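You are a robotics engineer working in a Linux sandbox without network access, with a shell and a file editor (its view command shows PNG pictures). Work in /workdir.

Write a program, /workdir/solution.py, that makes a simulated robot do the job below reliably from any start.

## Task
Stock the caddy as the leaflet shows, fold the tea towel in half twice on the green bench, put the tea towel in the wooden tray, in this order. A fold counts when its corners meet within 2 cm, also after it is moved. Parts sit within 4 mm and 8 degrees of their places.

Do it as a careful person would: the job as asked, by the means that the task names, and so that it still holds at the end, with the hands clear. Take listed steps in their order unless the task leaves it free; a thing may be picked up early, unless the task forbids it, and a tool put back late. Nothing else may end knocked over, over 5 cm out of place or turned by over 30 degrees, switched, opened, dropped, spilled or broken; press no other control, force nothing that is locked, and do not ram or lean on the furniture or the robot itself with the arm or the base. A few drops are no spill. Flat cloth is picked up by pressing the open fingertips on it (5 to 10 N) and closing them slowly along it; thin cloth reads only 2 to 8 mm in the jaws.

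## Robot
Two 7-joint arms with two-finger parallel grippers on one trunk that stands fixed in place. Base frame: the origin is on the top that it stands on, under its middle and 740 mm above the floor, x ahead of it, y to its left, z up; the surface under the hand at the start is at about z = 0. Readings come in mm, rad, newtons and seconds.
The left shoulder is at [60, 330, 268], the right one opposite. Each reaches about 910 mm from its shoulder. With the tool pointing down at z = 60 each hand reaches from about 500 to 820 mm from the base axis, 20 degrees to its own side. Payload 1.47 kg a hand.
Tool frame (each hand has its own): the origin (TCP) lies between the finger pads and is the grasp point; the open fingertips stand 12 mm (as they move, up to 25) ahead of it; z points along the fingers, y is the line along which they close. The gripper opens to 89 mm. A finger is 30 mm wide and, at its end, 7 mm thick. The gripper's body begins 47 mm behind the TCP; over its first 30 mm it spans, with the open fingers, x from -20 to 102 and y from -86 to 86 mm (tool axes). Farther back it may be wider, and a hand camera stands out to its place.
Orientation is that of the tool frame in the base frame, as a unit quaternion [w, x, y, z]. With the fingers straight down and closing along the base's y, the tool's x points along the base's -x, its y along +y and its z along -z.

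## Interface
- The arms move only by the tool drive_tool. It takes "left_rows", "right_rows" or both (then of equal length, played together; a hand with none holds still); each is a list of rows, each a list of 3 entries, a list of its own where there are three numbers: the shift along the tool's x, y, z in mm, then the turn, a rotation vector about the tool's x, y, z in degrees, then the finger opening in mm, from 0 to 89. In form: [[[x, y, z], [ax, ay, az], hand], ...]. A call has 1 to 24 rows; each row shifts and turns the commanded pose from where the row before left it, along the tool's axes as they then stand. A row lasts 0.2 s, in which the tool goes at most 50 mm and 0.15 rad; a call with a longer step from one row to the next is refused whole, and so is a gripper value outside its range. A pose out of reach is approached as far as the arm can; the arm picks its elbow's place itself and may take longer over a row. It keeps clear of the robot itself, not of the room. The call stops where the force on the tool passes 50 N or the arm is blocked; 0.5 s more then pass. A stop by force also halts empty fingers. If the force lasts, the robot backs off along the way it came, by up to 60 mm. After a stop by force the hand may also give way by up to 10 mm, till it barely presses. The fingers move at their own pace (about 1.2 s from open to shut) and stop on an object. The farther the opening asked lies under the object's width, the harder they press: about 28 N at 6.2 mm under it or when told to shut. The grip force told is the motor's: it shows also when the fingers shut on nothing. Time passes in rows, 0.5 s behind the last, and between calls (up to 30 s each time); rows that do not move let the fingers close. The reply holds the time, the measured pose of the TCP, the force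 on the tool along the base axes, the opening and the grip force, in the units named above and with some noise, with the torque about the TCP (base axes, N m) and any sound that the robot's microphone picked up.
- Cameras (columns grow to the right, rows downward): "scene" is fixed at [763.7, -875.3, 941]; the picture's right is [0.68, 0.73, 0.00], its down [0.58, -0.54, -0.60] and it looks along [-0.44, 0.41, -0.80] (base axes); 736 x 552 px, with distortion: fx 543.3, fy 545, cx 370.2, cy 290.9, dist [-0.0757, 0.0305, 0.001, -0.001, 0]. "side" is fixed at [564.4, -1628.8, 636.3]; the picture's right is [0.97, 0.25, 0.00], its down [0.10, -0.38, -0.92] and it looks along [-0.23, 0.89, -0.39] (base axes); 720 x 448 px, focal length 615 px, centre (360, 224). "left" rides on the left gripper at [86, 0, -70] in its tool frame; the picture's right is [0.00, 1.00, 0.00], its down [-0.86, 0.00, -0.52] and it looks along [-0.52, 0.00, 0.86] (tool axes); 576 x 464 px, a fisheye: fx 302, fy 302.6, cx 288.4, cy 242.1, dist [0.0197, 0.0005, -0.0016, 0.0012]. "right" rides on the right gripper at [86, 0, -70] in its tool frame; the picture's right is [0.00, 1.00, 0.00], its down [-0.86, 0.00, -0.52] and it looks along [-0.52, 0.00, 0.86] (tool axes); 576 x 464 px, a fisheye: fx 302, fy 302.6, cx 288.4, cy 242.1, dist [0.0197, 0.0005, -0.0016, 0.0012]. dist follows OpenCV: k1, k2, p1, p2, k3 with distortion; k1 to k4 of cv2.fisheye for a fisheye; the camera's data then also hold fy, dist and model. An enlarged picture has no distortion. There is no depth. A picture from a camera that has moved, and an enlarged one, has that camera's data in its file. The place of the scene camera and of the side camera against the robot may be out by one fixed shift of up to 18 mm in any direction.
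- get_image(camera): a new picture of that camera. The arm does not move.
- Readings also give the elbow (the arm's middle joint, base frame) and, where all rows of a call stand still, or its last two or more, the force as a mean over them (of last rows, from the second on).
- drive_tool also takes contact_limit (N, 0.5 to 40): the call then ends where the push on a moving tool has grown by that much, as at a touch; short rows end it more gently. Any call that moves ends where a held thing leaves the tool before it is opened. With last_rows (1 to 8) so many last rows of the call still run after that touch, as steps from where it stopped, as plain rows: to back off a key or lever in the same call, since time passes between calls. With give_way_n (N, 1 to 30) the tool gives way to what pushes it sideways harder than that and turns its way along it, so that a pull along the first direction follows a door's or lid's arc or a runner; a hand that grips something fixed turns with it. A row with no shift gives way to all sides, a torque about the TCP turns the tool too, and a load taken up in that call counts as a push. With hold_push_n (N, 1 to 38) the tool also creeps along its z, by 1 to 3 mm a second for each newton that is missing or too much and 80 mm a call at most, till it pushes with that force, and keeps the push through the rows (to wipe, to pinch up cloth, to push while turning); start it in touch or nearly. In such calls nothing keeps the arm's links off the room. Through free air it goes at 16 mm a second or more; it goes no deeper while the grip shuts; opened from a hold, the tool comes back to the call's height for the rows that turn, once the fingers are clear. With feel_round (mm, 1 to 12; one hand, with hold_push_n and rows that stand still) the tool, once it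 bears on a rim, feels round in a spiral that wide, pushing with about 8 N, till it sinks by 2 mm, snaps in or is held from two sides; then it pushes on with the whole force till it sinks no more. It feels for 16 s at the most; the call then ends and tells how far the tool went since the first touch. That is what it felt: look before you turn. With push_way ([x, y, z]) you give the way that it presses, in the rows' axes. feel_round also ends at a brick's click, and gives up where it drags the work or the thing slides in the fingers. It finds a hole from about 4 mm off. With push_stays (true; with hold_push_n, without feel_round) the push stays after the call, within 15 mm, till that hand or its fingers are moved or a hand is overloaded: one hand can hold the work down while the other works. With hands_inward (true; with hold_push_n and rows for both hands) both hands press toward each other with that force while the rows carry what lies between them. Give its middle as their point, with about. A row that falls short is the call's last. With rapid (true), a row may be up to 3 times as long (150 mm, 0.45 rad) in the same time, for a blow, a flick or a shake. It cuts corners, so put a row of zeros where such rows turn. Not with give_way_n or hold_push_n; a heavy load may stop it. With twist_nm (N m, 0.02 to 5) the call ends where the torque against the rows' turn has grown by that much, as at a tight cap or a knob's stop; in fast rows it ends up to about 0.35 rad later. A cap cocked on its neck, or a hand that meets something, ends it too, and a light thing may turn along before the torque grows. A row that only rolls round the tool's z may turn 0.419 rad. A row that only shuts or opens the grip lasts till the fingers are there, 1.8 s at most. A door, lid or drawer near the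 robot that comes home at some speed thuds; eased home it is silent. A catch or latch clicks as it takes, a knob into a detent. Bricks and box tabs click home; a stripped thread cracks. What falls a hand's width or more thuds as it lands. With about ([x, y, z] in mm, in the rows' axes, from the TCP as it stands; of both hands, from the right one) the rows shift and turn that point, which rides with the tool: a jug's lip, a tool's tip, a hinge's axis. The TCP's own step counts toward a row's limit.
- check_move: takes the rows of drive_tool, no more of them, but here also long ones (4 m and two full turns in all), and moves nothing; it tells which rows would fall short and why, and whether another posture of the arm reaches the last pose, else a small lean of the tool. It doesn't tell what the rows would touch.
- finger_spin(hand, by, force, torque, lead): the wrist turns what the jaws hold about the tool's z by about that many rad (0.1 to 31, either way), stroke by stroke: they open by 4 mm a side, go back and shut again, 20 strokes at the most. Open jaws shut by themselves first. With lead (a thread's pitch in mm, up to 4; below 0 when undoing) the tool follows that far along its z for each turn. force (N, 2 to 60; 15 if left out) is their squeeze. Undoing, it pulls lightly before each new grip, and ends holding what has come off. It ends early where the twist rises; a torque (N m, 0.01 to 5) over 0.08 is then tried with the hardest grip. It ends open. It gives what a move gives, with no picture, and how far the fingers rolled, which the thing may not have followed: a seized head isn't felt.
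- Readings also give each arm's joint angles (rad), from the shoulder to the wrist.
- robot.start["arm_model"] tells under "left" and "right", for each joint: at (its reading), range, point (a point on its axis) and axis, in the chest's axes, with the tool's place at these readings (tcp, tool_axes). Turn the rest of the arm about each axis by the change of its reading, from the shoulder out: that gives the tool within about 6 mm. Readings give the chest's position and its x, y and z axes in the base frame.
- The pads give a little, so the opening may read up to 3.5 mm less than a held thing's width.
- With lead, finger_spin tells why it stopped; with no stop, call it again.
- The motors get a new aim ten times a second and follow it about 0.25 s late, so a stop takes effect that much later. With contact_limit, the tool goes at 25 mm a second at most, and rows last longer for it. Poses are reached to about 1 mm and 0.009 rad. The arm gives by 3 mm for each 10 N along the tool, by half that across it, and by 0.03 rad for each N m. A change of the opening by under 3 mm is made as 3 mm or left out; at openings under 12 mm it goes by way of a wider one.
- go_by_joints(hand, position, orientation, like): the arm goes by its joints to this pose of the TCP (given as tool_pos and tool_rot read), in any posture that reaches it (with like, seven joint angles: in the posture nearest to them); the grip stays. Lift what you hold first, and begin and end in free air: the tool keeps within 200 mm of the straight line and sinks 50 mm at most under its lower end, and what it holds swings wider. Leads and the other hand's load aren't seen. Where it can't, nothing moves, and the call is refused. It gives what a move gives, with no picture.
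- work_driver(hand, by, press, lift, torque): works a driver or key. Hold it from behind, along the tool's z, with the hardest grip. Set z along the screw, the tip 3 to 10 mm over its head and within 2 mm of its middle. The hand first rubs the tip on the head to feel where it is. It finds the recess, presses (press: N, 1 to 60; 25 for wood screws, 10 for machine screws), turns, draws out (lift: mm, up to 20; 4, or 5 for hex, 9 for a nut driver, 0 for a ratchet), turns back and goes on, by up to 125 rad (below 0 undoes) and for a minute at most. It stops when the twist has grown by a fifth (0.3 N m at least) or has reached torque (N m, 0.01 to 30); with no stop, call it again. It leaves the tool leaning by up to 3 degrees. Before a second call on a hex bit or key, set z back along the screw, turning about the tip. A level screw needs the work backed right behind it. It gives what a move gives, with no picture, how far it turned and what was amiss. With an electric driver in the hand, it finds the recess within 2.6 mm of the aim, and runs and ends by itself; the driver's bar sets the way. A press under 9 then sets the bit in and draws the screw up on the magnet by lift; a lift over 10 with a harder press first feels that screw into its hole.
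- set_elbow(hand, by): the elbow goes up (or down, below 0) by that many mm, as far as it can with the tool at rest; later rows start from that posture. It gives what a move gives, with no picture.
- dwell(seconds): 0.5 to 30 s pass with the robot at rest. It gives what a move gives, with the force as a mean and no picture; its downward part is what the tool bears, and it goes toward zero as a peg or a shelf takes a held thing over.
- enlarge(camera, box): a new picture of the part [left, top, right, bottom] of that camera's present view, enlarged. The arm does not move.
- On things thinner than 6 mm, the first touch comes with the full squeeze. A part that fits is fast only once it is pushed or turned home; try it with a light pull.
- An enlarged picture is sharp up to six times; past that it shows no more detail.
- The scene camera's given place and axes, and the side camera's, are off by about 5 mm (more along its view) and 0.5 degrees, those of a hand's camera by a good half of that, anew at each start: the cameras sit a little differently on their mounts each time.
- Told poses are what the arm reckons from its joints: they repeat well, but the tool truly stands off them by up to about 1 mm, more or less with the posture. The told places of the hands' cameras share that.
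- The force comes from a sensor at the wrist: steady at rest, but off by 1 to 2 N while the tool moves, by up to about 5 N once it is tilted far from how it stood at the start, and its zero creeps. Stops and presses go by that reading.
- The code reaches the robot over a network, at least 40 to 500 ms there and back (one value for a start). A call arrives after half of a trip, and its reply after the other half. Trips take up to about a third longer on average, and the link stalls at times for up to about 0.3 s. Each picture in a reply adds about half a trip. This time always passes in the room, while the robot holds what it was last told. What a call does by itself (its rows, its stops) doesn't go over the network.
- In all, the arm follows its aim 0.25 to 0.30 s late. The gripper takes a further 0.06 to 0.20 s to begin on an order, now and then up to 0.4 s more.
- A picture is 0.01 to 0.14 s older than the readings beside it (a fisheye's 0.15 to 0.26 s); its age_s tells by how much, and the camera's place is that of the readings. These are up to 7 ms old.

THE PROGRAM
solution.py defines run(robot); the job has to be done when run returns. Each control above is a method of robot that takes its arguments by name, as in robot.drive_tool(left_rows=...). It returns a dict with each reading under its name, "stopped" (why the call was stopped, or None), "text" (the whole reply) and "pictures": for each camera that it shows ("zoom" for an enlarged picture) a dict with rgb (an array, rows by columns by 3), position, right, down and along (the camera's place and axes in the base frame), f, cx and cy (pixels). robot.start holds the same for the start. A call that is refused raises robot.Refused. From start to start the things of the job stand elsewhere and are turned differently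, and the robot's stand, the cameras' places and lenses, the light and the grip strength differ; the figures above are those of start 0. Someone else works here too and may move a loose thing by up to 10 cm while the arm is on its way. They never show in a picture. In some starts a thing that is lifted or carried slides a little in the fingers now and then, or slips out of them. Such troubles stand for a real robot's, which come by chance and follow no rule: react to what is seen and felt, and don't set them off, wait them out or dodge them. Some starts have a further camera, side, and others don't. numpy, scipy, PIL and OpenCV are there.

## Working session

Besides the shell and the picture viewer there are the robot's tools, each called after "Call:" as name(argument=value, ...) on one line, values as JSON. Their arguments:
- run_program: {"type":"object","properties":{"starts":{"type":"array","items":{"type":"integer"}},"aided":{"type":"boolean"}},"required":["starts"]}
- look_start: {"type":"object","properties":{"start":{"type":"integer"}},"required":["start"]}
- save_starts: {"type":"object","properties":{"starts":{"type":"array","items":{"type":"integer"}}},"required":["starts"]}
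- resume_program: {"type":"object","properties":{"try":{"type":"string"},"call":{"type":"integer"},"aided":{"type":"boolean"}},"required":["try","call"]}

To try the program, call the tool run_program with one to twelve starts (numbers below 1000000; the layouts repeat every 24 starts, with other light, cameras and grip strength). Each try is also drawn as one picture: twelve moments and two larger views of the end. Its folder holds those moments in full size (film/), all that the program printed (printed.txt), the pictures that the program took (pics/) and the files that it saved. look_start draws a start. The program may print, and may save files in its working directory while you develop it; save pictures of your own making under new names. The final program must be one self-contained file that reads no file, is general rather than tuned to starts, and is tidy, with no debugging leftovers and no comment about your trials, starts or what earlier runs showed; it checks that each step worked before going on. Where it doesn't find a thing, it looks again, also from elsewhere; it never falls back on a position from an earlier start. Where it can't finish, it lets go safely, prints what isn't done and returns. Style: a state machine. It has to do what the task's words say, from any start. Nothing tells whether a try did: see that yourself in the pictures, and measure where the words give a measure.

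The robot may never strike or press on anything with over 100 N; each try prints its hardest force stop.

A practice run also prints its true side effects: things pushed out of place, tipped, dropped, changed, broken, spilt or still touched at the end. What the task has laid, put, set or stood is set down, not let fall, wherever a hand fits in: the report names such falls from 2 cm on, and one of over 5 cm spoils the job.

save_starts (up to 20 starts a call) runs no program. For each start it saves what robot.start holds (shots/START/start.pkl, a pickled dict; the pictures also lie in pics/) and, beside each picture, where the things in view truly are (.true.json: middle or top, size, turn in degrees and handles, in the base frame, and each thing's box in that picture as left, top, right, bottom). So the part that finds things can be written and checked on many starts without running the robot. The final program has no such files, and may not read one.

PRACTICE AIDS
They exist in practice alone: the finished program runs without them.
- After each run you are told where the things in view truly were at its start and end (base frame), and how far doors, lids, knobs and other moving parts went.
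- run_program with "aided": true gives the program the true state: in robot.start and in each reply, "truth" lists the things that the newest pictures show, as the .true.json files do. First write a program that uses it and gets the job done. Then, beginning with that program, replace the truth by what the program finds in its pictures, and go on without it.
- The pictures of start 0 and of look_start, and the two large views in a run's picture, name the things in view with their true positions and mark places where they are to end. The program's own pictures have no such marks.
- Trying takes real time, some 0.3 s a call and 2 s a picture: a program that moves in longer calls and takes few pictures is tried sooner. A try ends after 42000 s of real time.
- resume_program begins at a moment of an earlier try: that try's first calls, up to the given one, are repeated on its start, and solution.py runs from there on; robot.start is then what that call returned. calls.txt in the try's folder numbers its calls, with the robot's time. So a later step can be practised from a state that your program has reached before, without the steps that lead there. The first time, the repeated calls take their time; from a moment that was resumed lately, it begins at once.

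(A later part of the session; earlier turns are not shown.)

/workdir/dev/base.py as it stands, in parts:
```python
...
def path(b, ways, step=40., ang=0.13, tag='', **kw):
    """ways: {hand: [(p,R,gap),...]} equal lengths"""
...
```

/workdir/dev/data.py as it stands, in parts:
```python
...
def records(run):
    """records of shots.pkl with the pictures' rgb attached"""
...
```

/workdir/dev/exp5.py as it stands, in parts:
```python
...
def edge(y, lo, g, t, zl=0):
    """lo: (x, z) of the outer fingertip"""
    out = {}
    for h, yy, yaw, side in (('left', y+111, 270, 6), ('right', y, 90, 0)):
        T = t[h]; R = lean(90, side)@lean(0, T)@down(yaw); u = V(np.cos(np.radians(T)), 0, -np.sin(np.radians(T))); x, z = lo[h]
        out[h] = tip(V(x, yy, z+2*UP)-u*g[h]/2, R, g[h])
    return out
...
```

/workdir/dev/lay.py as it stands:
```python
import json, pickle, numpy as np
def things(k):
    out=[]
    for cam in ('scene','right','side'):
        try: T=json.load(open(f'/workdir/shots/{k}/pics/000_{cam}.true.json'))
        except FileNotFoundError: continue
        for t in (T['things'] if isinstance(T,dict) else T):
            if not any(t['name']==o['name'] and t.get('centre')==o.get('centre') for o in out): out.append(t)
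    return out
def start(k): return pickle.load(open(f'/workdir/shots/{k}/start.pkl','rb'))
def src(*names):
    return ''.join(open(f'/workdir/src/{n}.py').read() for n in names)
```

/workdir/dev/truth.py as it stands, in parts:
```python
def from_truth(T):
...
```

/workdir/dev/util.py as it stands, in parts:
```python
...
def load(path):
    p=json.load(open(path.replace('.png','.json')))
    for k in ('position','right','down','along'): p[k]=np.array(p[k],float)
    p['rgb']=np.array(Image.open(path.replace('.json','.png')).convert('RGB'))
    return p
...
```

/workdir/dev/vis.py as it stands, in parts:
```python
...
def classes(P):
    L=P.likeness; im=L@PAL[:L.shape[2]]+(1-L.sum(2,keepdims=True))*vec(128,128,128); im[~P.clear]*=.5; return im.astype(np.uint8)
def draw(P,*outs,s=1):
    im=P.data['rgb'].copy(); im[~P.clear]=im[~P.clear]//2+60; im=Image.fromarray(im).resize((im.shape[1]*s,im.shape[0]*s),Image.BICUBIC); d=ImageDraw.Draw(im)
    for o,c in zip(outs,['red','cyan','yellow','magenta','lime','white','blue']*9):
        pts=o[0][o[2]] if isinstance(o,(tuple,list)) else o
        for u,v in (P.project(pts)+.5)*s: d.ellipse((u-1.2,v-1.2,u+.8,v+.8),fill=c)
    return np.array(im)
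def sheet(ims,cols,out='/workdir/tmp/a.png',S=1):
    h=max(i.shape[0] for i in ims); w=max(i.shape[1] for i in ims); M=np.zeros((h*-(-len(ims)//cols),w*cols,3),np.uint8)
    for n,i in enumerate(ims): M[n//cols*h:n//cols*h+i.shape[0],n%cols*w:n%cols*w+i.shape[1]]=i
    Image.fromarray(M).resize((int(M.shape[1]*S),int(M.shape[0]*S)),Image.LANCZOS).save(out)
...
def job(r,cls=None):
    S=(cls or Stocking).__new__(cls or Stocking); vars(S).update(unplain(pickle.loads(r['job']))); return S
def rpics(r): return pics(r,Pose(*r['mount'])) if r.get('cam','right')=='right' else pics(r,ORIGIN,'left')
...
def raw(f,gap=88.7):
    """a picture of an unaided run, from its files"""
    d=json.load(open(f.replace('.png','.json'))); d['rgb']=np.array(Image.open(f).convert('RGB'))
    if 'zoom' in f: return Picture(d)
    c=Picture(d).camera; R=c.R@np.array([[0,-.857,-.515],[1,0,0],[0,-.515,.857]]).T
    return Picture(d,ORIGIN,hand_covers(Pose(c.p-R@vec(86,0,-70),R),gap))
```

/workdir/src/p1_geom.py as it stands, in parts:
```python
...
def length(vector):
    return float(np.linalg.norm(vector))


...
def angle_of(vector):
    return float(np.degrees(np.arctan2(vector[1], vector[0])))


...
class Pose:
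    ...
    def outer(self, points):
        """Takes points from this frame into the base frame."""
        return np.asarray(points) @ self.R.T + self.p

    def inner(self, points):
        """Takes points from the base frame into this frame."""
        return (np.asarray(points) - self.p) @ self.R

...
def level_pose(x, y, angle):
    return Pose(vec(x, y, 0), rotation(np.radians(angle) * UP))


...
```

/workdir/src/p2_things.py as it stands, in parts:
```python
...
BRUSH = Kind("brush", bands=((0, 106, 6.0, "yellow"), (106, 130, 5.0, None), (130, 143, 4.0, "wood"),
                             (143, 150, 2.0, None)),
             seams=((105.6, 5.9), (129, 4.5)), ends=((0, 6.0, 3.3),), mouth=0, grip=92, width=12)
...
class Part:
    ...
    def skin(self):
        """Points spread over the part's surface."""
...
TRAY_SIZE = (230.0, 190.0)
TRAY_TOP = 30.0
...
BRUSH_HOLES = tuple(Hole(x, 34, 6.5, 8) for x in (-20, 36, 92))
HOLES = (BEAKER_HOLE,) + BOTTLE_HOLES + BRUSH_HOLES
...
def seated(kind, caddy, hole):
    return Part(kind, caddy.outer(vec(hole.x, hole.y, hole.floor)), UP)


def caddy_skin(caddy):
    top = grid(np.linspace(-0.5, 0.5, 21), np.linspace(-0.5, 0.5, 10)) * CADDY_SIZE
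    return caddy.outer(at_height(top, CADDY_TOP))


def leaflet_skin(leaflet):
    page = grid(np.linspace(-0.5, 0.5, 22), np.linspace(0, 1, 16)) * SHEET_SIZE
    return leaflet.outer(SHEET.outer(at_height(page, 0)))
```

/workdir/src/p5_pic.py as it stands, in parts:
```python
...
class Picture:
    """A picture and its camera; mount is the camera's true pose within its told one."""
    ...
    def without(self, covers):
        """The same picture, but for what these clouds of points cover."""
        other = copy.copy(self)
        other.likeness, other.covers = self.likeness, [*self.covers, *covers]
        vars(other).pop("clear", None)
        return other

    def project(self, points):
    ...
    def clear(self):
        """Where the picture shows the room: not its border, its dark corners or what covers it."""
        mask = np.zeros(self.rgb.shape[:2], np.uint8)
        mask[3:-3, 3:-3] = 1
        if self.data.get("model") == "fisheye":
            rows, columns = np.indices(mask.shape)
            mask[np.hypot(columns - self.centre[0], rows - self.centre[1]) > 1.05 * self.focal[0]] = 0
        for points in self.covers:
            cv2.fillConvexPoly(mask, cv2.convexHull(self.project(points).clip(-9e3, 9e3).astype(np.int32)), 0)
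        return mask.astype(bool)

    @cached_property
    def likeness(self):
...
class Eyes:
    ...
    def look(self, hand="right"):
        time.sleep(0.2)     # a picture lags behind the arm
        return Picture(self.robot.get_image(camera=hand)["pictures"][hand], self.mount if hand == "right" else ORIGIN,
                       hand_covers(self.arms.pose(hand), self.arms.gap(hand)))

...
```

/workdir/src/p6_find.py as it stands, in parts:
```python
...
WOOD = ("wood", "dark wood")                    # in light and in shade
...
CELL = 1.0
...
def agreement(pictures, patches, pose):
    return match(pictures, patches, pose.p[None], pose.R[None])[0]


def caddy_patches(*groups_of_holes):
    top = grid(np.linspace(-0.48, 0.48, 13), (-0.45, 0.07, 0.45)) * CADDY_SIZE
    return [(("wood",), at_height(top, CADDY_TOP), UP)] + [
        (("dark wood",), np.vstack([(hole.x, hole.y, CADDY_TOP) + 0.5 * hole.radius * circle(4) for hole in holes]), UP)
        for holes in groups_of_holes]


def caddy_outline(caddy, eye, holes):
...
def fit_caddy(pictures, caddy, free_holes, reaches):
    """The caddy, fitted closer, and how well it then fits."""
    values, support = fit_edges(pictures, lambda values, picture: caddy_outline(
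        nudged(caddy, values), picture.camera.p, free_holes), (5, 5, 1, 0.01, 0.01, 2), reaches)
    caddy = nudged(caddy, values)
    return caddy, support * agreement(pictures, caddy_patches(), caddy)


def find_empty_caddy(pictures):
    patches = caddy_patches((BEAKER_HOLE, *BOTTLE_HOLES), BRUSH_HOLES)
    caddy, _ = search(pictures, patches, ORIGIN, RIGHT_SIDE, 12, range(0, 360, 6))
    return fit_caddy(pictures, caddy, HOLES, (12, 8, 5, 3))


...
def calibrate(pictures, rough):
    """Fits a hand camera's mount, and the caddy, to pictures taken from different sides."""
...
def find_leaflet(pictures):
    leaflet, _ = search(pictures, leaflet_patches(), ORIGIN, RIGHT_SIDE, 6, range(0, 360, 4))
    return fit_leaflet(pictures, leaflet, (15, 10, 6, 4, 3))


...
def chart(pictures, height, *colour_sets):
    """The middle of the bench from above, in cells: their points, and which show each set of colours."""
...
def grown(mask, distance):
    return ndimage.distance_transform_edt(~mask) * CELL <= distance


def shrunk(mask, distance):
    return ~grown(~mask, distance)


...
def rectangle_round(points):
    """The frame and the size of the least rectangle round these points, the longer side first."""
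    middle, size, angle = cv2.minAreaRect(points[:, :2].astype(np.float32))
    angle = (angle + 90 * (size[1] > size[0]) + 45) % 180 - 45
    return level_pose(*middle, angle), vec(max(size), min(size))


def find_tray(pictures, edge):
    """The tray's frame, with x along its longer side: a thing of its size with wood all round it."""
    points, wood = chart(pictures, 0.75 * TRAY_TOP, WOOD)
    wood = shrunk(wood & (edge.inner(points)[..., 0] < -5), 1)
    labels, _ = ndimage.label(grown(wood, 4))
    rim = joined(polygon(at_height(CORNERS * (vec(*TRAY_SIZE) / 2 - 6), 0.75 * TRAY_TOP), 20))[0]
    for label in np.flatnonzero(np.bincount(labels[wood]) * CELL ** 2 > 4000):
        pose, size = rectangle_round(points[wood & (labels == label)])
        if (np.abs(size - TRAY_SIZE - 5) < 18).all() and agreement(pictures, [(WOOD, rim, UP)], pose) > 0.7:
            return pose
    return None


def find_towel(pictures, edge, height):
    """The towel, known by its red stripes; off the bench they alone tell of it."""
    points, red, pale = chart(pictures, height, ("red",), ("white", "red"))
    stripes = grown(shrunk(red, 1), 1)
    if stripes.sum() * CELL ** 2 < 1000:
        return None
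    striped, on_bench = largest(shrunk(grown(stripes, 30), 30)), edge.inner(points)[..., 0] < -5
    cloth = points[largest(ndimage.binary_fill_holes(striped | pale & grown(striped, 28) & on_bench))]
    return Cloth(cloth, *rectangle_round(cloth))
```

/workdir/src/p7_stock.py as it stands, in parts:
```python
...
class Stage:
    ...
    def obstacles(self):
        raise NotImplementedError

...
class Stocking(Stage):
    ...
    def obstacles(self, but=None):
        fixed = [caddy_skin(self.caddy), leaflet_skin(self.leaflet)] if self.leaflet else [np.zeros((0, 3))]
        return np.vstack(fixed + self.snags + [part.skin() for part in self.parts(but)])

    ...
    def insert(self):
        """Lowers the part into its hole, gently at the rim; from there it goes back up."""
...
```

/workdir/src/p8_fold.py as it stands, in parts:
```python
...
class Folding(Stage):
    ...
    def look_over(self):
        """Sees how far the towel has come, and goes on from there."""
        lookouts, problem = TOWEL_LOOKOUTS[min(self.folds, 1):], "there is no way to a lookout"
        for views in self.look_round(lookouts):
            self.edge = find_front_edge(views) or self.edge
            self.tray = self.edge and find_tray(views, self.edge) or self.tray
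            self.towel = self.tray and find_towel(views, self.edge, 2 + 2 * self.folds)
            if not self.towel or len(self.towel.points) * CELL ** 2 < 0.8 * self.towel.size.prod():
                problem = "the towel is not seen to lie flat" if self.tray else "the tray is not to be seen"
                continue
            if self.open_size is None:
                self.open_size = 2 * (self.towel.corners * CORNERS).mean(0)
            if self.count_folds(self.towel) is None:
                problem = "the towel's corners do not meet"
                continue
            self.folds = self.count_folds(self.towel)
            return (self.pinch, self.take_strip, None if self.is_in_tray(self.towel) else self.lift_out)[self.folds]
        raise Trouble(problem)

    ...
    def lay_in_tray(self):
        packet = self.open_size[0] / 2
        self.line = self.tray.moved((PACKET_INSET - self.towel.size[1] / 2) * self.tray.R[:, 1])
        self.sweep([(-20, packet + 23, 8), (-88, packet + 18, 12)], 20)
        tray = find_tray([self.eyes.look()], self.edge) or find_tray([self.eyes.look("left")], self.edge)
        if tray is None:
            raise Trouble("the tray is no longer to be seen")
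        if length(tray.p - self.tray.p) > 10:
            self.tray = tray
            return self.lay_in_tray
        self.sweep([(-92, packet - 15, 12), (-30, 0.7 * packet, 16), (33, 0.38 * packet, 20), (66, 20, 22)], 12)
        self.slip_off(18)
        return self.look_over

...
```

```bash
cd /workdir && python3 - <<'EOF'
import re
p='src/p6_find.py'; s=open(p).read()
old=s[s.index('def find_tray('):s.index('def find_towel(')]
new='''def find_tray(pictures, edge, fixtures):
    """The tray's frame, with x along its longer side: wood of its size that is none of the fixtures."""
    points, wood = chart([picture.without([fixtures]) for picture in pictures], 0.75 * TRAY_TOP, WOOD)
    wood = shrunk(wood & (edge.inner(points)[..., 0] < -5), 1)
    labels, _ = ndimage.label(grown(wood, 4))
    for label in np.flatnonzero(np.bincount(labels[wood]) * CELL ** 2 > 4000):
        pose, size = rectangle_round(points[wood & (labels == label)])
        if (np.abs(size - TRAY_SIZE - 5) < 18).all():
            return pose
    return None


'''
s=s.replace(old,new); open(p,'w').write(s)
p='src/p8_fold.py'; s=open(p).read()
s=s.replace("self.tray = self.edge and find_tray(views, self.edge) or self.tray","self.tray = self.edge and find_tray(views, self.edge, self.fixtures) or self.tray")
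s=s.replace("""        tray = find_tray([self.eyes.look()], self.edge) or find_tray([self.eyes.look("left")], self.edge)
""","""        tray = (find_tray([self.eyes.look()], self.edge, self.fixtures)
                or find_tray([self.eyes.look("left")], self.edge, self.fixtures))
""")
open(p,'w').write(s)
EOF
cat dev/truth.py | head -60; cat runs/031_start113/printed.txt; ls runs/031_start113; ls shots/17
```

```text
def from_truth(T):
    W = dict(parts=[])
    for t in (T['things'] if isinstance(T, dict) else T):
        n = t['name']
        if n == 'paint caddy': W['caddy'] = level_pose(*t['centre'][:2], t['yaw'])
        elif n == 'leaflet': W['leaflet'] = level_pose(*(vec(*t['centre'])+96.5*heading(t['yaw']-90))[:2], t['yaw'])
        elif 'bottle' in n or 'beaker' in n or n == 'stubby brush':
            kind = BRUSH if 'brush' in n else BEAKER if 'beaker' in n else BOTTLES[n.split()[0]]
            a = heading(t['yaw']+90) if t['tilt'] > 60 else UP
            W['parts'].append(Part(kind, vec(*t['centre'])-a*kind.height/2, a))
    return W
line_up: the caddy is no longer where it was seen
lift_out: the towel does not reach the bench's edge
lift_out: the towel does not reach the bench's edge
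lift_out: the towel does not reach the bench's edge
lift_out: the towel does not reach the bench's edge
lift_out: the towel does not reach the bench's edge
lift_out: the towel does not reach the bench's edge
lift_out: the towel does not reach the bench's edge
Not done: the caddy is stocked, but the tea towel is not in the tray.
calls.txt
film
film.png
pics
printed.txt
solution.py
pics
start.pkl
```

```bash
cd /workdir && cat > tmp/m4.py <<'EOF'
import sys,collections; sys.path.insert(0,'/workdir/dev')
from vis import *
E=level_pose(520,0,0); B=collections.defaultdict(list); ims=[]
def add(tag,P,fx):
    t=find_tray([P],E,fx); B[tag].append(None if t is None else round(length(t.p[:2]-(320,10))))
for run in sorted(glob.glob('/workdir/runs/028_*')):
    n=0; R=records(run); fx=job([r for r in R if r['tag']=='survey'][-1]).obstacles()
    for r in R:
        if r['tag']=='look_over': add('look%d'%n,rpics(r)[0],fx); n+=1
        if r['tag']=='lay_in_tray': add('lay',rpics(r)[0],fx)
        if run.endswith('100') and r['tag'] in('look_over','lay_in_tray'): ims.append(draw(rpics(r)[0].without([fx])))
for run in sorted(glob.glob('/workdir/runs/031_*')):
    F=sorted(glob.glob(run+'/pics/*right.png')); V=[raw(f) for f in F[1:4]]
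    fx=np.vstack([caddy_skin(find_empty_caddy(V)[0]),leaflet_skin(find_leaflet(V)[0])])
    for f in F[-(7 if '113' in run else 3 if '114' in run else 1):]: add('end031',raw(f),fx)
    if '113' in run: ims.append(draw(raw(F[-1]).without([fx])))
for k,a in B.items(): print(k,a)
sheet(ims,3,S=.8)
EOF
python3 tmp/m4.py
```

```text
look0 [2, 3, 3, 4, 1, 2, 1, 1, 2, 3, 4, 2]
look1 [1, 2, 2, 1, 0, 2, 1, 0, 1, 2, 2, 1]
look2 [1, 2, 2, 1, 1, 4, 1, 1, 1, 1, 1, 1]
lay [0, 5, 3, 3, 3, 4, 4, 3, 3, 2, 2, 3]
look3 [1, 3, 2, 2, 1, 3, 2, 1, 1, 1, 2, 1]
end031 [2, 2, 3, 3, 3, 3, 3, 3, 6, 7, 6, 4, 2, 5, 5, 3, 3, 6, 6, 5]
```

View /workdir/tmp/a.png

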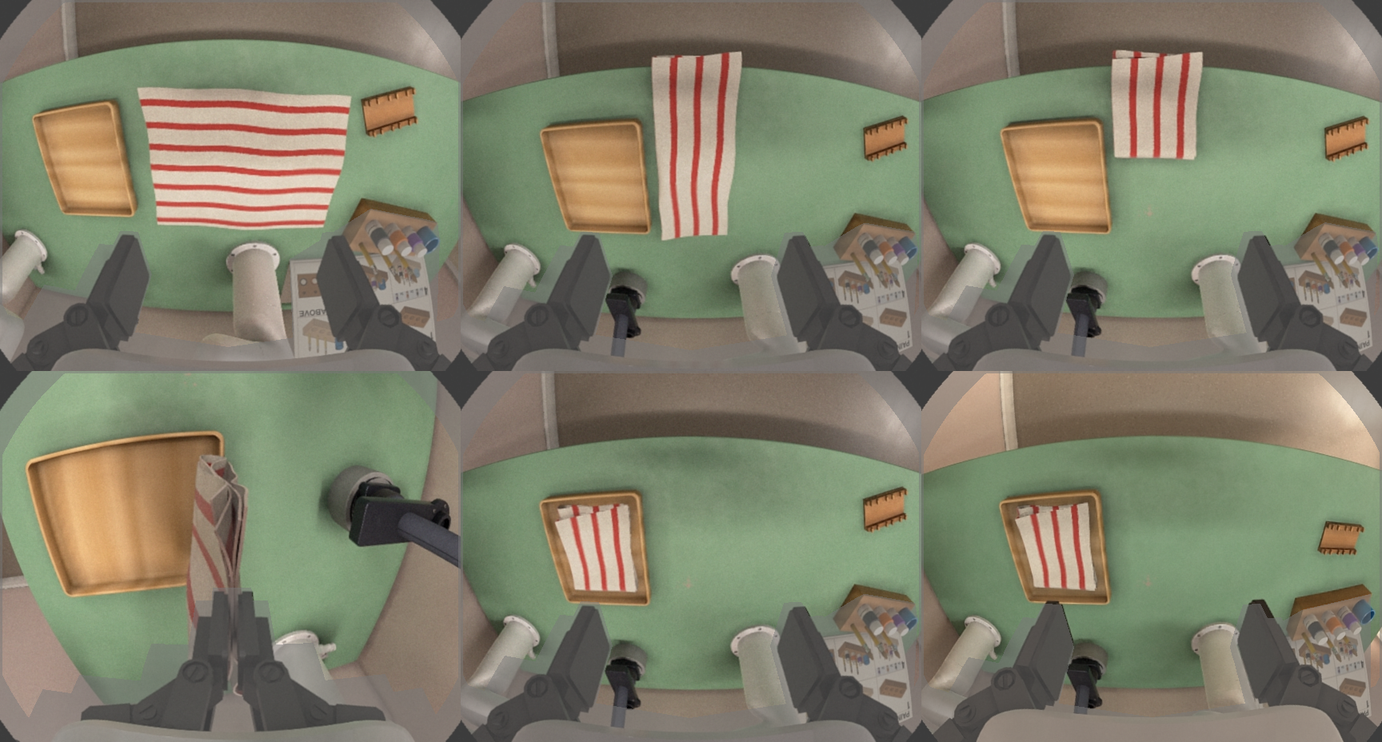

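```bash
cd /workdir && head -c 300 runs/031_start113/calls.txt; echo; cut -c1-110 runs/031_start113/calls.txt | sed -n 1,110p | awk '{print $1,$2,$3,$4}' | tr '\n' ';' | cut -c1-4000; echo; ls runs/031_start113/pics | grep png | head -70 | tr '\n' ' '
```

```text
1 3.6 s drive_tool
2 7.2 s drive_tool
3 9.3 s drive_tool
4 9.8 s get_image
5 13.9 s drive_tool
6 14.4 s get_image
7 18.5 s drive_tool
8 19.0 s get_image
9 27.6 s go_by_joints
10 29.7 s drive_tool
11 30.2 s get_image
12 30.8 s enlarge
13 33.0 s drive_tool
14 33.5 s get_image
15 35.9 s drive_tool
16 3
1 3.6 s drive_tool;2 7.2 s drive_tool;3 9.3 s drive_tool;4 9.8 s get_image;5 13.9 s drive_tool;6 14.4 s get_image;7 18.5 s drive_tool;8 19.0 s get_image;9 27.6 s go_by_joints;10 29.7 s drive_tool;11 30.2 s get_image;12 30.8 s enlarge;13 33.0 s drive_tool;14 33.5 s get_image;15 35.9 s drive_tool;16 36.5 s get_image;17 45.0 s drive_tool;18 48.7 s drive_tool;19 49.2 s get_image;20 49.7 s enlarge;21 51.3 s drive_tool;22 54.6 s drive_tool;23 56.8 s drive_tool;24 58.2 s drive_tool;25 58.8 s get_image;26 59.2 s enlarge;27 66.2 s drive_tool;28 66.8 s get_image;29 67.3 s enlarge;30 70.1 s drive_tool;31 73.8 s drive_tool;32 76.7 s drive_tool;33 78.3 s drive_tool;34 80.5 s drive_tool;35 83.6 s drive_tool;36 84.2 s get_image;37 90.7 s drive_tool;38 91.3 s get_image;39 91.8 s enlarge;40 93.5 s drive_tool;41 96.5 s drive_tool;42 98.2 s drive_tool;43 99.7 s drive_tool;44 100.2 s get_image;45 100.8 s enlarge;46 107.0 s drive_tool;47 107.5 s get_image;48 108.1 s enlarge;49 110.1 s drive_tool;50 114.7 s drive_tool;51 118.6 s drive_tool;52 120.1 s drive_tool;53 122.4 s drive_tool;54 124.4 s drive_tool;55 125.0 s get_image;56 129.1 s drive_tool;57 129.7 s get_image;58 130.2 s enlarge;59 131.8 s drive_tool;60 135.0 s drive_tool;61 137.2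 s drive_tool;62 138.7 s drive_tool;63 139.2 s get_image;64 139.7 s enlarge;65 145.6 s drive_tool;66 146.2 s get_image;67 146.7 s enlarge;68 149.2 s drive_tool;69 152.9 s drive_tool;70 155.7 s drive_tool;71 157.4 s drive_tool;72 159.7 s drive_tool;73 162.6 s drive_tool;74 163.1 s get_image;75 166.9 s drive_tool;76 167.4 s get_image;77 167.8 s enlarge;78 169.5 s drive_tool;79 172.7 s drive_tool;80 175.1 s drive_tool;81 176.8 s drive_tool;82 177.3 s get_image;83 177.8 s enlarge;84 183.7 s drive_tool;85 184.2 s get_image;86 184.7 s enlarge;87 187.2 s drive_tool;88 190.8 s drive_tool;89 193.7 s drive_tool;90 195.2 s drive_tool;91 197.4 s drive_tool;92 200.4 s drive_tool;93 200.9 s get_image;94 204.5 s drive_tool;95 205.0 s get_image;96 205.5 s enlarge;97 207.1 s drive_tool;98 210.4 s drive_tool;99 212.7 s drive_tool;100 214.6 s drive_tool;101 215.1 s get_image;102 215.6 s enlarge;103 220.3 s drive_tool;104 220.8 s get_image;105 221.3 s enlarge;106 223.7 s drive_tool;107 227.4 s drive_tool;108 229.4 s drive_tool;109 230.9 s drive_tool;110 233.4 s drive_tool;

000_left.png 000_right.png 000_scene.png 000_side.png 005_right.png 008_right.png 010_right.png 015_right.png 016_zoom.png 019_right.png 021_right.png 025_right.png 026_zoom.png 033_right.png 034_zoom.png 037_right.png 038_zoom.png 047_right.png 050_right.png 051_zoom.png 057_right.png 058_zoom.png 061_right.png 062_zoom.png 071_right.png 074_right.png 075_zoom.png 081_right.png 082_zoom.png 085_right.png 086_zoom.png 094_right.png 097_right.png 098_zoom.png 104_right.png 105_zoom.png 107_right.png 108_zoom.png 117_right.png 119_right.png 120_zoom.png 126_right.png 127_zoom.png 129_right.png 130_zoom.png 139_right.png 141_right.png 142_zoom.png 148_right.png 149_zoom.png 151_right.png 152_zoom.png 160_right.png 162_right.png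 163_zoom.png 169_right.png 170_zoom.png 172_right.png 173_zoom.png 181_right.png 183_right.png 184_zoom.png 190_right.png 191_zoom.png 193_right.png 194_zoom.png 202_right.png 206_right.png 210_right.png 224_right.png 
```

```bash
cd /workdir && cat > tmp/n1.py <<'EOF'
import sys; sys.path.insert(0,'/workdir/dev')
from vis import *
d='/workdir/runs/031_start113/pics/'
sheet([np.array(Image.open(d+f).convert('RGB')) for f in ('037_right.png','061_right.png','085_right.png','038_zoom.png','062_zoom.png','086_zoom.png')],3,S=.8)
EOF
python3 tmp/n1.py
```

```text
(no output)
```

View /workdir/tmp/a.png

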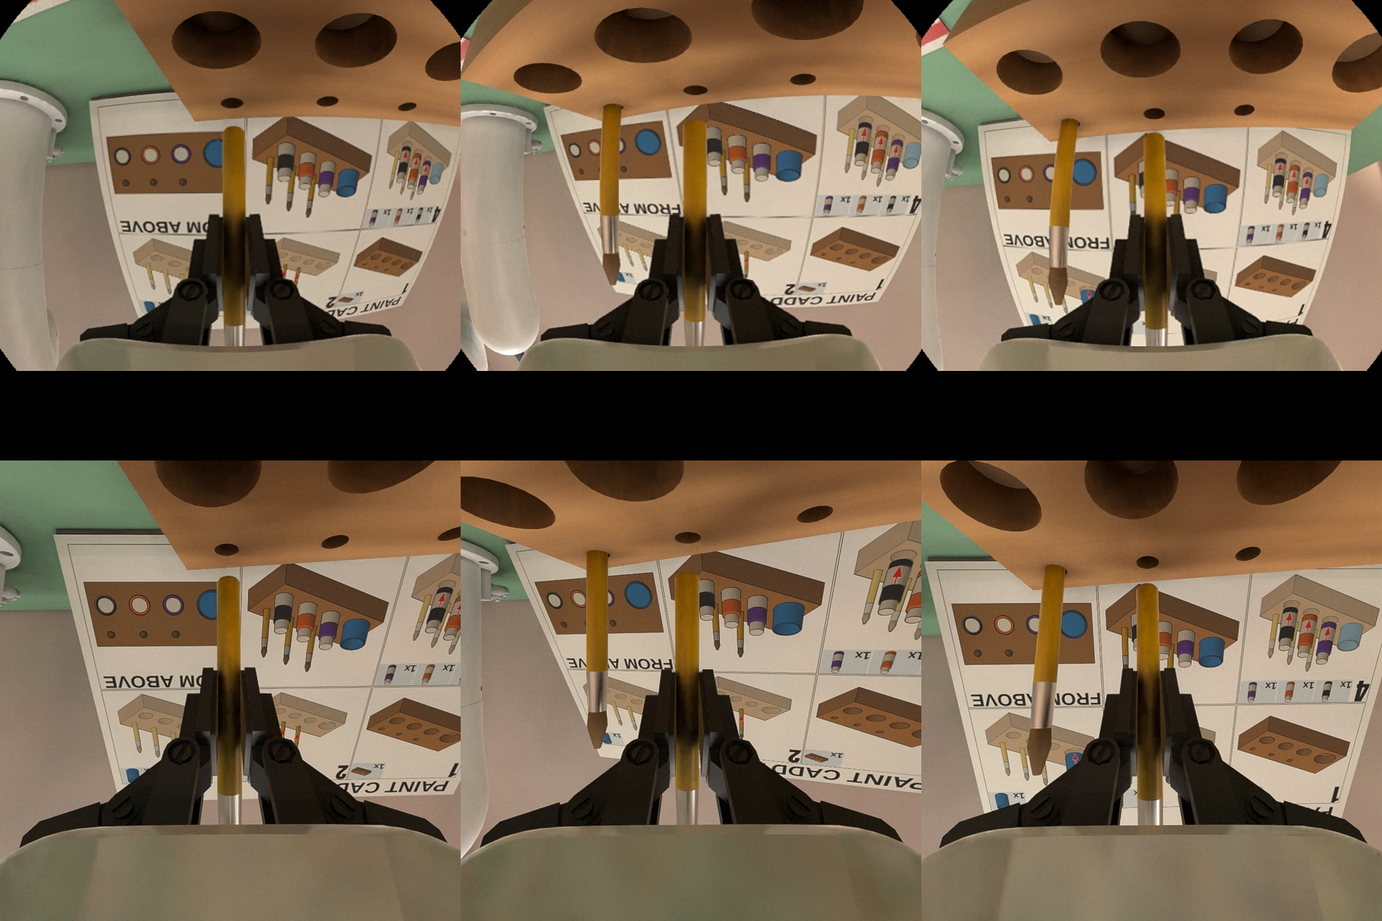

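```bash
cd /workdir && cat > tmp/n2.py <<'EOF'
import sys; sys.path.insert(0,'/workdir/dev')
from vis import *
d='/workdir/runs/031_start113/pics/'
V=[raw(d+f'{n:03d}_right.png') for n in (5,8,10)]
caddy,mnt,fit=calibrate(V,find_empty_caddy(V)[0]); print(caddy.p,angle_of(caddy.R[:,0]),fit)
ims=[]
for n,filled in ((37,0),(61,1),(85,1),(107,2)):
    v=raw(d+f'{n:03d}_right.png',11); z=raw(d+f'{n+1:03d}_zoom.png')
    holes=BRUSH_HOLES[::-1][:filled]
    cov=list(v.covers)+[seated(BRUSH,caddy,h).skin() for h in holes]
    P=[Picture(v.data,mnt,cov),Picture(z.data,mnt,cov)]
    free=[h for h in HOLES if h not in holes]
    c,f=fit_caddy(P,caddy,free,(6,4,3,2,1)); ag=agreement(P,caddy_patches(),c)
    print(n,c.p-caddy.p,'fit %.2f agreement %.2f support %.2f'%(f,ag,f/ag))
    if n in (37,61,85): ims+= [draw(P[0],caddy_outline(c,P[0].camera.p,free),c.outer(caddy_patches()[0][1])), classes(P[0])]
sheet(ims[::2]+ims[1::2],3,S=.8)
EOF
python3 tmp/n2.py
```

```text
[ 145.64 -645.34   -0.  ] 97.20382778667232 0.9820359281437125
37 [-0.27 -0.4  -0.2 ] fit 0.77 agreement 0.80 support 0.97
61 [-0.47 -0.41 -0.01] fit 0.82 agreement 0.83 support 0.99
85 [-0.33 -0.37 -0.14] fit 0.79 agreement 0.81 support 0.98
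107 [-0.47 -0.71 -0.02] fit 0.80 agreement 0.82 support 0.98
```

View /workdir/tmp/a.png

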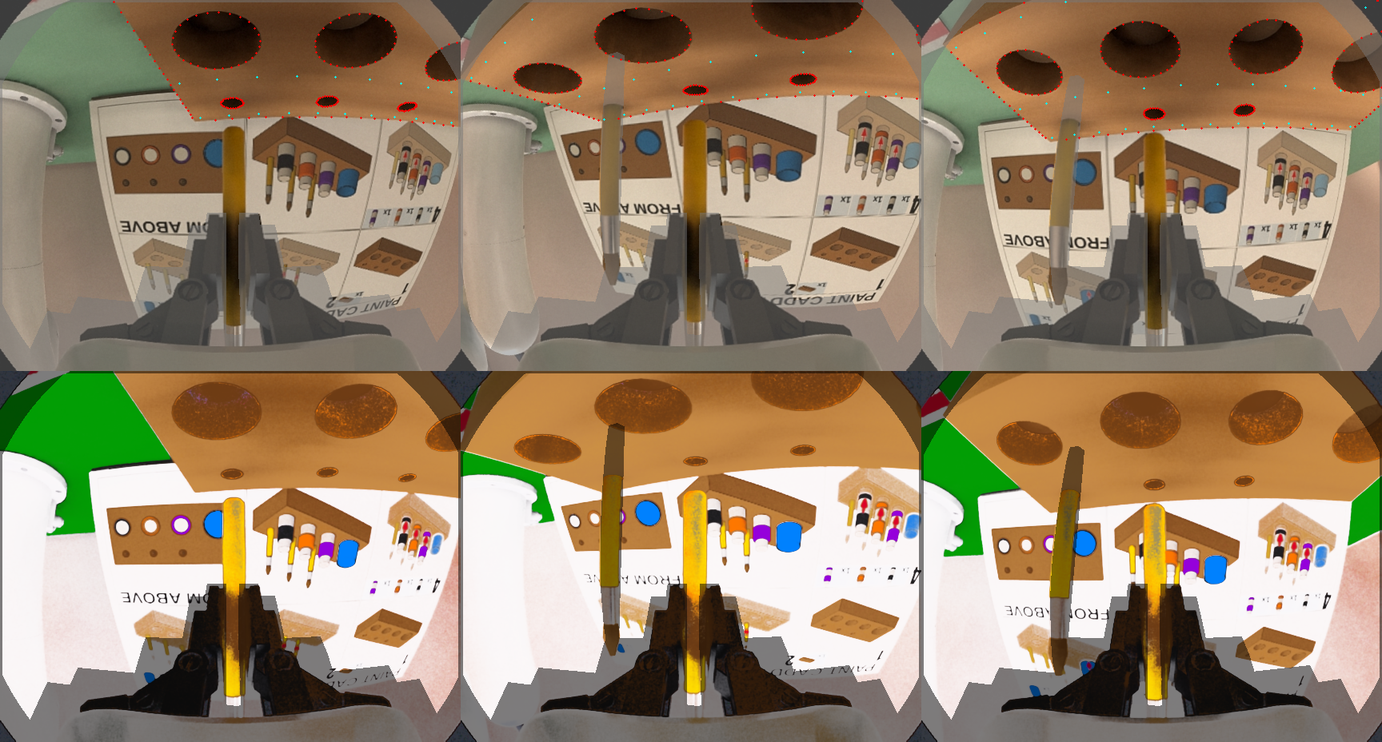

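```bash
cd /workdir && ls shots/17/pics && cat > tmp/n3.py <<'EOF'
import sys; sys.path.insert(0,'/workdir/dev')
from vis import *
d='/workdir/runs/031_start113/pics/'
W=from_truth(json.load(open(glob.glob('/workdir/shots/17/pics/*scene.true.json')[0])))
print(W['caddy'].p)
caddy=level_pose(145.64,-645.34,97.2)
for n in (37,61,85):
    v=raw(d+f'{n:03d}_right.png',11); z=raw(d+f'{n+1:03d}_zoom.png'); print(n,v.camera.p,v.camera.R[:,2])
    for p in W['parts']:
        print('   ',p.kind.name,p.middle,'depth',v.camera.inner(p.skin())[:,2].min().round(),v.camera.inner(p.skin())[:,2].max().round(),'hidden',[round(1-q.without([p.skin()]).clear.sum()/q.clear.sum(),2) for q in (v,z)])
EOF
python3 tmp/n3.py
```

```text
000_left.json
000_left.png
000_left.true.json
000_right.json
000_right.png
000_right.true.json
000_scene.json
000_scene.png
000_scene.true.json
000_side.json
000_side.png
000_side.true.json
[ 144. -645.    0.]
37 [ 225.3 -558.3  110.6] [-0.99 -0.   -0.12]
    beaker [ 394. -699.   35.] depth -187.0 -129.0 hidden [np.float64(0.0), np.float64(0.0)]
    purple bottle [ 450. -817.   50.] depth -235.0 -193.0 hidden [np.float64(0.0), np.float64(0.0)]
    orange bottle [ 473. -698.   50.] depth -258.0 -216.0 hidden [np.float64(0.0), np.float64(0.0)]
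    black bottle [ 256. -717.   50.] depth -42.0 -1.0 hidden [np.float64(0.0), np.float64(0.0)]
    brush [ 341. -629.   22.] depth -179.0 -29.0 hidden [np.float64(0.0), np.float64(0.0)]
    brush [ 341. -587.   22.] depth -179.0 -29.0 hidden [np.float64(0.0), np.float64(0.0)]
    brush [ 340. -545.   22.] depth -178.0 -28.0 hidden [np.float64(0.0), np.float64(0.0)]
61 [ 223.6 -644.1   97.4] [-0.97  0.26  0.  ]
    beaker [ 394. -699.   35.] depth -204.0 -154.0 hidden [np.float64(0.0), np.float64(0.0)]
    purple bottle [ 450. -817.   50.] depth -280.0 -247.0 hidden [np.float64(0.0), np.float64(0.0)]
    orange bottle [ 473. -698.   50.] depth -272.0 -239.0 hidden [np.float64(0.59), np.float64(0.85)]
    black bottle [ 256. -717.   50.] depth -67.0 -34.0 hidden [np.float64(0.0), np.float64(0.0)]
    brush [ 341. -629.   22.] depth -184.0 -37.0 hidden [np.float64(0.0), np.float64(0.0)]
    brush [ 341. -587.   22.] depth -173.0 -26.0 hidden [np.float64(0.0), np.float64(0.0)]
    brush [ 340. -545.   22.] depth -161.0 -15.0 hidden [np.float64(0.0), np.float64(0.0)]
85 [ 233.4 -613.2  124.3] [-0.97 -0.   -0.24]
    beaker [ 394. -699.   35.] depth -167.0 -102.0 hidden [np.float64(0.0), np.float64(0.0)]
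    purple bottle [ 450. -817.   50.] depth -217.0 -164.0 hidden [np.float64(0.0), np.float64(0.0)]
    orange bottle [ 473. -698.   50.] depth -239.0 -187.0 hidden [np.float64(0.0), np.float64(0.0)]
    black bottle [ 256. -717.   50.] depth -29.0 24.0 hidden [np.float64(0.0), np.float64(0.0)]
    brush [ 341. -629.   22.] depth -154.0 -7.0 hidden [np.float64(0.0), np.float64(0.0)]
    brush [ 341. -587.   22.] depth -154.0 -7.0 hidden [np.float64(0.0), np.float64(0.0)]
    brush [ 340. -545.   22.] depth -153.0 -6.0 hidden [np.float64(0.0), np.float64(0.0)]
```

```bash
cd /workdir && python3 - <<'EOF'
p='src/p5_pic.py'; s=open(p).read()
old="""        for points in self.covers:
            cv2.fillConvexPoly(mask, cv2.convexHull(self.project(points).clip(-9e3, 9e3).astype(np.int32)), 0)
"""
new="""        for points in self.covers:
            ahead = points[self.camera.inner(points)[:, 2] > 0]
            if len(ahead):
                cv2.fillConvexPoly(mask, cv2.convexHull(self.project(ahead).clip(-9e3, 9e3).astype(np.int32)), 0)
"""
assert old in s; open(p,'w').write(s.replace(old,new))
EOF
python3 tmp/n3.py | grep -v 'np.float64(0.0), np.float64(0.0)'
cat > tmp/n4.py <<'EOF'
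import sys; sys.path.insert(0,'/workdir/dev')
from vis import *
d='/workdir/runs/031_start113/pics/'
for f,g in (('061_right.png',11),('005_right.png',88.7)):
    v=raw(d+f,g); print([round(v.camera.inner(c)[:,2].min()) for c in v.covers], v.clear.mean())
EOF
python3 tmp/n4.py; python3 tmp/m4.py; cat src/p1_geom.py src/p2_things.py
```

```text
[ 144. -645.    0.]
37 [ 225.3 -558.3  110.6] [-0.99 -0.   -0.12]
61 [ 223.6 -644.1   97.4] [-0.97  0.26  0.  ]
85 [ 233.4 -613.2  124.3] [-0.97 -0.   -0.24]
[109, 109, 85, 85, 69, 69, 30, 30, 2, 2] 0.7445559446839081
[98, 98, 74, 74, 57, 57, 30, 30, 2, 2] 0.7695761494252874
look0 [2, 3, 3, 4, 1, 2, 1, 1, 2, 3, 4, 2]
look1 [1, 2, 2, 1, 0, 2, 1, 0, 1, 2, 2, 1]
look2 [1, 2, 2, 1, 1, 4, 1, 1, 1, 1, 1, 1]
lay [0, 5, 3, 3, 3, 4, 4, 3, 3, 2, 2, 3]
look3 [1, 3, 2, 2, 1, 3, 2, 1, 1, 1, 2, 1]
end031 [2, 2, 3, 3, 3, 3, 3, 3, 6, 7, 6, 4, 2, 5, 5, 3, 3, 6, 6, 5]
# ------------------------------------------------------------------------------------ geometry

CORNERS = np.array([(1, 1), (-1, 1), (-1, -1), (1, -1)])


def vec(*values):
    return np.array(values, float)


def unit(vector):
    return vector / np.linalg.norm(vector, axis=-1, keepdims=True)


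def length(vector):
    return float(np.linalg.norm(vector))


def heading(angle):
    """The level unit vector at this angle from the base's x."""
    return vec(np.cos(np.radians(angle)), np.sin(np.radians(angle)), 0)


def angle_of(vector):
    return float(np.degrees(np.arctan2(vector[1], vector[0])))


def angle_between(a, b):
    return float(np.degrees(np.arctan2(length(np.cross(a, b)), np.dot(a, b))))


def wrapped(angle):
    return (angle + 180) % 360 - 180


def rotation(vector):
    """The matrix of a rotation vector (rad)."""
    return cv2.Rodrigues(np.asarray(vector, float))[0]


def turn_of(matrix):
    """The rotation vector (rad) of a matrix."""
    return Rotation.from_matrix(matrix).as_rotvec()


def swing(start, end):
    """The least rotation vector (rad) that takes one direction into another."""
    normal = np.cross(start, end)
    return normal / max(length(normal), 1e-12) * np.radians(angle_between(start, end))


def across(axis):
    """Two unit vectors square to the axis and to each other."""
    first = unit(np.cross(axis, np.eye(3)[np.argmin(np.abs(axis))]))
    return first, np.cross(axis, first)


def grid(first, second):
    return np.stack(np.meshgrid(first, second, indexing="ij"), -1).reshape(-1, 2)


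def at_height(points, height):
    return np.column_stack([points, np.full(len(points), height)])


def circle(count):
    angles = np.linspace(0, 2 * np.pi, count, endpoint=False)
    return np.column_stack([np.cos(angles), np.sin(angles), np.zeros(count)])


def hanging(camera_side, lean=0.0, toward=0.0):
    """Tool axes, fingers down, with the camera on one side and the wrist leaning to a heading."""
    side = heading(camera_side)
    upright = np.column_stack([side, np.cross(-UP, side), -UP])
    return rotation(np.radians(lean) * np.cross(UP, heading(toward))) @ upright


def fingertip(opening):
    """How far the fingertips stand ahead of the TCP; they swing on links as they close."""
    return float(np.sqrt(55.0 ** 2 - (opening / 2 - 8.2) ** 2) - 30)


@dataclass(frozen=True)
class Pose:
    p: np.ndarray
    R: np.ndarray

    def outer(self, points):
        """Takes points from this frame into the base frame."""
        return np.asarray(points) @ self.R.T + self.p

    def inner(self, points):
        """Takes points from the base frame into this frame."""
        return (np.asarray(points) - self.p) @ self.R

    def moved(self, shift):
        return Pose(self.p + shift, self.R)

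    def raised(self, height):
        return self.moved(height * UP)

    def backed(self, distance):
        return self.moved(-distance * self.R[:, 2])


ORIGIN = Pose(np.zeros(3), np.eye(3))


def level_pose(x, y, angle):
    return Pose(vec(x, y, 0), rotation(np.radians(angle) * UP))


def fingertips_at(point, axes, opening):
    """The tool pose that has the middle between the fingertips at this point."""
    return Pose(np.asarray(point, float), axes).backed(fingertip(opening))


def split_axes(axes):
    """Tool axes as a lean (rotation vector) and the camera's side before leaning."""
    lean = swing(-UP, axes[:, 2])
    return lean, angle_of(rotation(-lean) @ axes[:, 0])


def blend(start, end, shares, long_way=False):
    """Poses between two poses: lean and roll change evenly, the roll by the short or long way."""
    (lean0, side0), (lean1, side1) = split_axes(start.R), split_axes(end.R)
    roll = wrapped(side1 - side0)
    if long_way:
        roll -= 360 * np.sign(roll)
    return [Pose(start.p + s * (end.p - start.p), rotation(lean0 + s * (lean1 - lean0)) @ hanging(side0 + s * roll))
            for s in shares]


def rows_needed(start, end, step, turn=0.12):
    """How many rows the way between two poses takes, at a step (mm) and a turn (rad) a row."""
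    (lean0, side0), (lean1, side1) = split_axes(start.R), split_axes(end.R)
    angle = np.hypot(length(lean1 - lean0), np.radians(wrapped(side1 - side0)))
    return max(1, int(np.ceil(max(length(end.p - start.p) / step, angle / turn))))


def stepped(poses, step=40.0):
    """The poses, one a row, that lead through the given ones; the first is left out."""
    rows = []
    for start, end in zip(poses, poses[1:]):
        count = rows_needed(start, end, step)
        rows += blend(start, end, np.arange(1, count + 1) / count)
    return rows


# -------------------------------------------------------------------------------------- things

@dataclass(frozen=True)
class Kind:
    """A round part, measured from its foot: the end that goes into the caddy."""
    name: str
    bands: tuple        # (from, to, radius, colour)
    seams: tuple        # (where, radius) of lines round it
    ends: tuple         # (where, radius, rounding) of its ends
    mouth: float        # the radius of the opening in its top, if it has one
    grip: float         # where the fingertips reach down to when it stands
    width: float        # what the fingers close on there

    @property
    def radius(self):
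        return self.bands[0][2]

    @property
    def height(self):
        return self.bands[-1][1]

    @property
    def colour(self):
        return self.bands[0][3]

    def beyond(self, depth):
        """What is left to see of it when it is sunk so deep."""
        bands = tuple((max(start, depth), end, *rest) for start, end, *rest in self.bands if end > depth)
        seams = tuple(seam for seam in self.seams if seam[0] > depth)
        return replace(self, bands=bands, seams=seams, ends=self.ends[1:])


def bottle(colour):
    return Kind(f"{colour} bottle",
                bands=((0, 13.7, 16.25, colour), (13.7, 49.7, 16.5, "white"), (49.7, 78, 16.35, colour),
                       (80, 100, 12.85, "white")),
                seams=((13.7, 16.5), (49.7, 16.5), (80, 12.85)), ends=((0, 16.25, 0.75), (100, 12.85, 0.8)),
                mouth=0, grip=84, width=25)


BRUSH = Kind("brush", bands=((0, 106, 6.0, "yellow"), (106, 130, 5.0, None), (130, 143, 4.0, "wood"),
                             (143, 150, 2.0, None)),
             seams=((105.6, 5.9), (129, 4.5)), ends=((0, 6.0, 3.3),), mouth=0, grip=92, width=12)
BEAKER = Kind("beaker", bands=((0, 70, 25.1, "blue"),), seams=(), ends=((0, 25.1, 2.1), (70, 25.1, 0)),
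              mouth=22, grip=40, width=50)
BOTTLES = {colour: bottle(colour) for colour in ("purple", "orange", "black")}


@dataclass(frozen=True)
class Part:
    kind: Kind
    foot: np.ndarray
    axis: np.ndarray

    def at(self, distance):
        return self.foot + np.multiply.outer(distance, self.axis)

    @property
    def middle(self):
        return self.at(self.kind.height / 2)

    @property
    def lean(self):
        return angle_between(self.axis, UP)

    @property
    def frame(self):
        return Pose(self.foot, np.column_stack([*across(self.axis), self.axis]))

    def relative_to(self, pose):
        return Part(self.kind, pose.inner(self.foot), self.axis @ pose.R)

    def carried_by(self, pose):
        return Part(self.kind, pose.outer(self.foot), pose.R @ self.axis)

    def skin(self):
        """Points spread over the part's surface."""
        first, second = across(self.axis)
        rings = []
        for start, end, radius, _ in self.kind.bands:
            angles = np.linspace(0, 2 * np.pi, max(6, int(radius)), endpoint=False)
            ring = radius * (np.outer(np.cos(angles), first) + np.outer(np.sin(angles), second))
            rings += [self.at(s) + ring for s in np.linspace(start, end, int((end - start) / 10) + 2)]
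        return np.vstack(rings + [self.at(self.kind.height)])


@dataclass(frozen=True)
class Hole:
    """A hole in the caddy's frame, whose x runs along the caddy, away from the beaker's hole."""
    x: float
    y: float
    radius: float
    floor: float

    @property
    def depth(self):
        return CADDY_TOP - self.floor


@dataclass(frozen=True)
class Cloth:
    """The towel as it is seen to lie, open or folded: its points, and the rectangle round them."""
    points: np.ndarray
    pose: Pose
    size: np.ndarray

    def farthest(self, frame, x, y):
        """Its outermost point in a direction; both are given in a frame."""
        points = frame.inner(self.points)
        return points[(points @ (x, y, 0)).argmax()]

    @property
    def corners(self):
        return np.array([self.farthest(self.pose, *corner)[:2] for corner in CORNERS])

    def middle_at(self, x):
        """Its middle line's point at this distance along it."""
        return self.points[np.abs(self.pose.inner(self.points)[:, 0] - x) < 20].mean(0)


TRAY_SIZE = (230.0, 190.0)
TRAY_TOP = 30.0
REST_TOP = 16.0
CADDY_SIZE = (240.0, 112.0)
CADDY_TOP = 45.0
BEAKER_HOLE = Hole(-85, -18, 25.5, 20)
BOTTLE_HOLES = tuple(Hole(x, -18, 17.1, 20) for x in (-20, 36, 92))
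BRUSH_HOLES = tuple(Hole(x, 34, 6.5, 8) for x in (-20, 36, 92))
HOLES = (BEAKER_HOLE,) + BOTTLE_HOLES + BRUSH_HOLES

# The leaflet stands aslant. Its frame lies on the bench under the middle of its lower edge, and
# SHEET has its x along that edge and its y up the page. PLAN is the caddy as drawn from above.
SHEET = Pose(vec(0, 0, 5), rotation(np.radians((60, 0, 0))))
SHEET_SIZE = (420.0, 300.0)
PLAN_MIDDLE, PLAN_SCALE = vec(134.2, 63.8), 0.51


def mouth_of(caddy, hole):
    return caddy.outer(vec(hole.x, hole.y, CADDY_TOP))


def seated(kind, caddy, hole):
    return Part(kind, caddy.outer(vec(hole.x, hole.y, hole.floor)), UP)


def caddy_skin(caddy):
    top = grid(np.linspace(-0.5, 0.5, 21), np.linspace(-0.5, 0.5, 10)) * CADDY_SIZE
    return caddy.outer(at_height(top, CADDY_TOP))


def leaflet_skin(leaflet):
    page = grid(np.linspace(-0.5, 0.5, 22), np.linspace(0, 1, 16)) * SHEET_SIZE
    return leaflet.outer(SHEET.outer(at_height(page, 0)))
```

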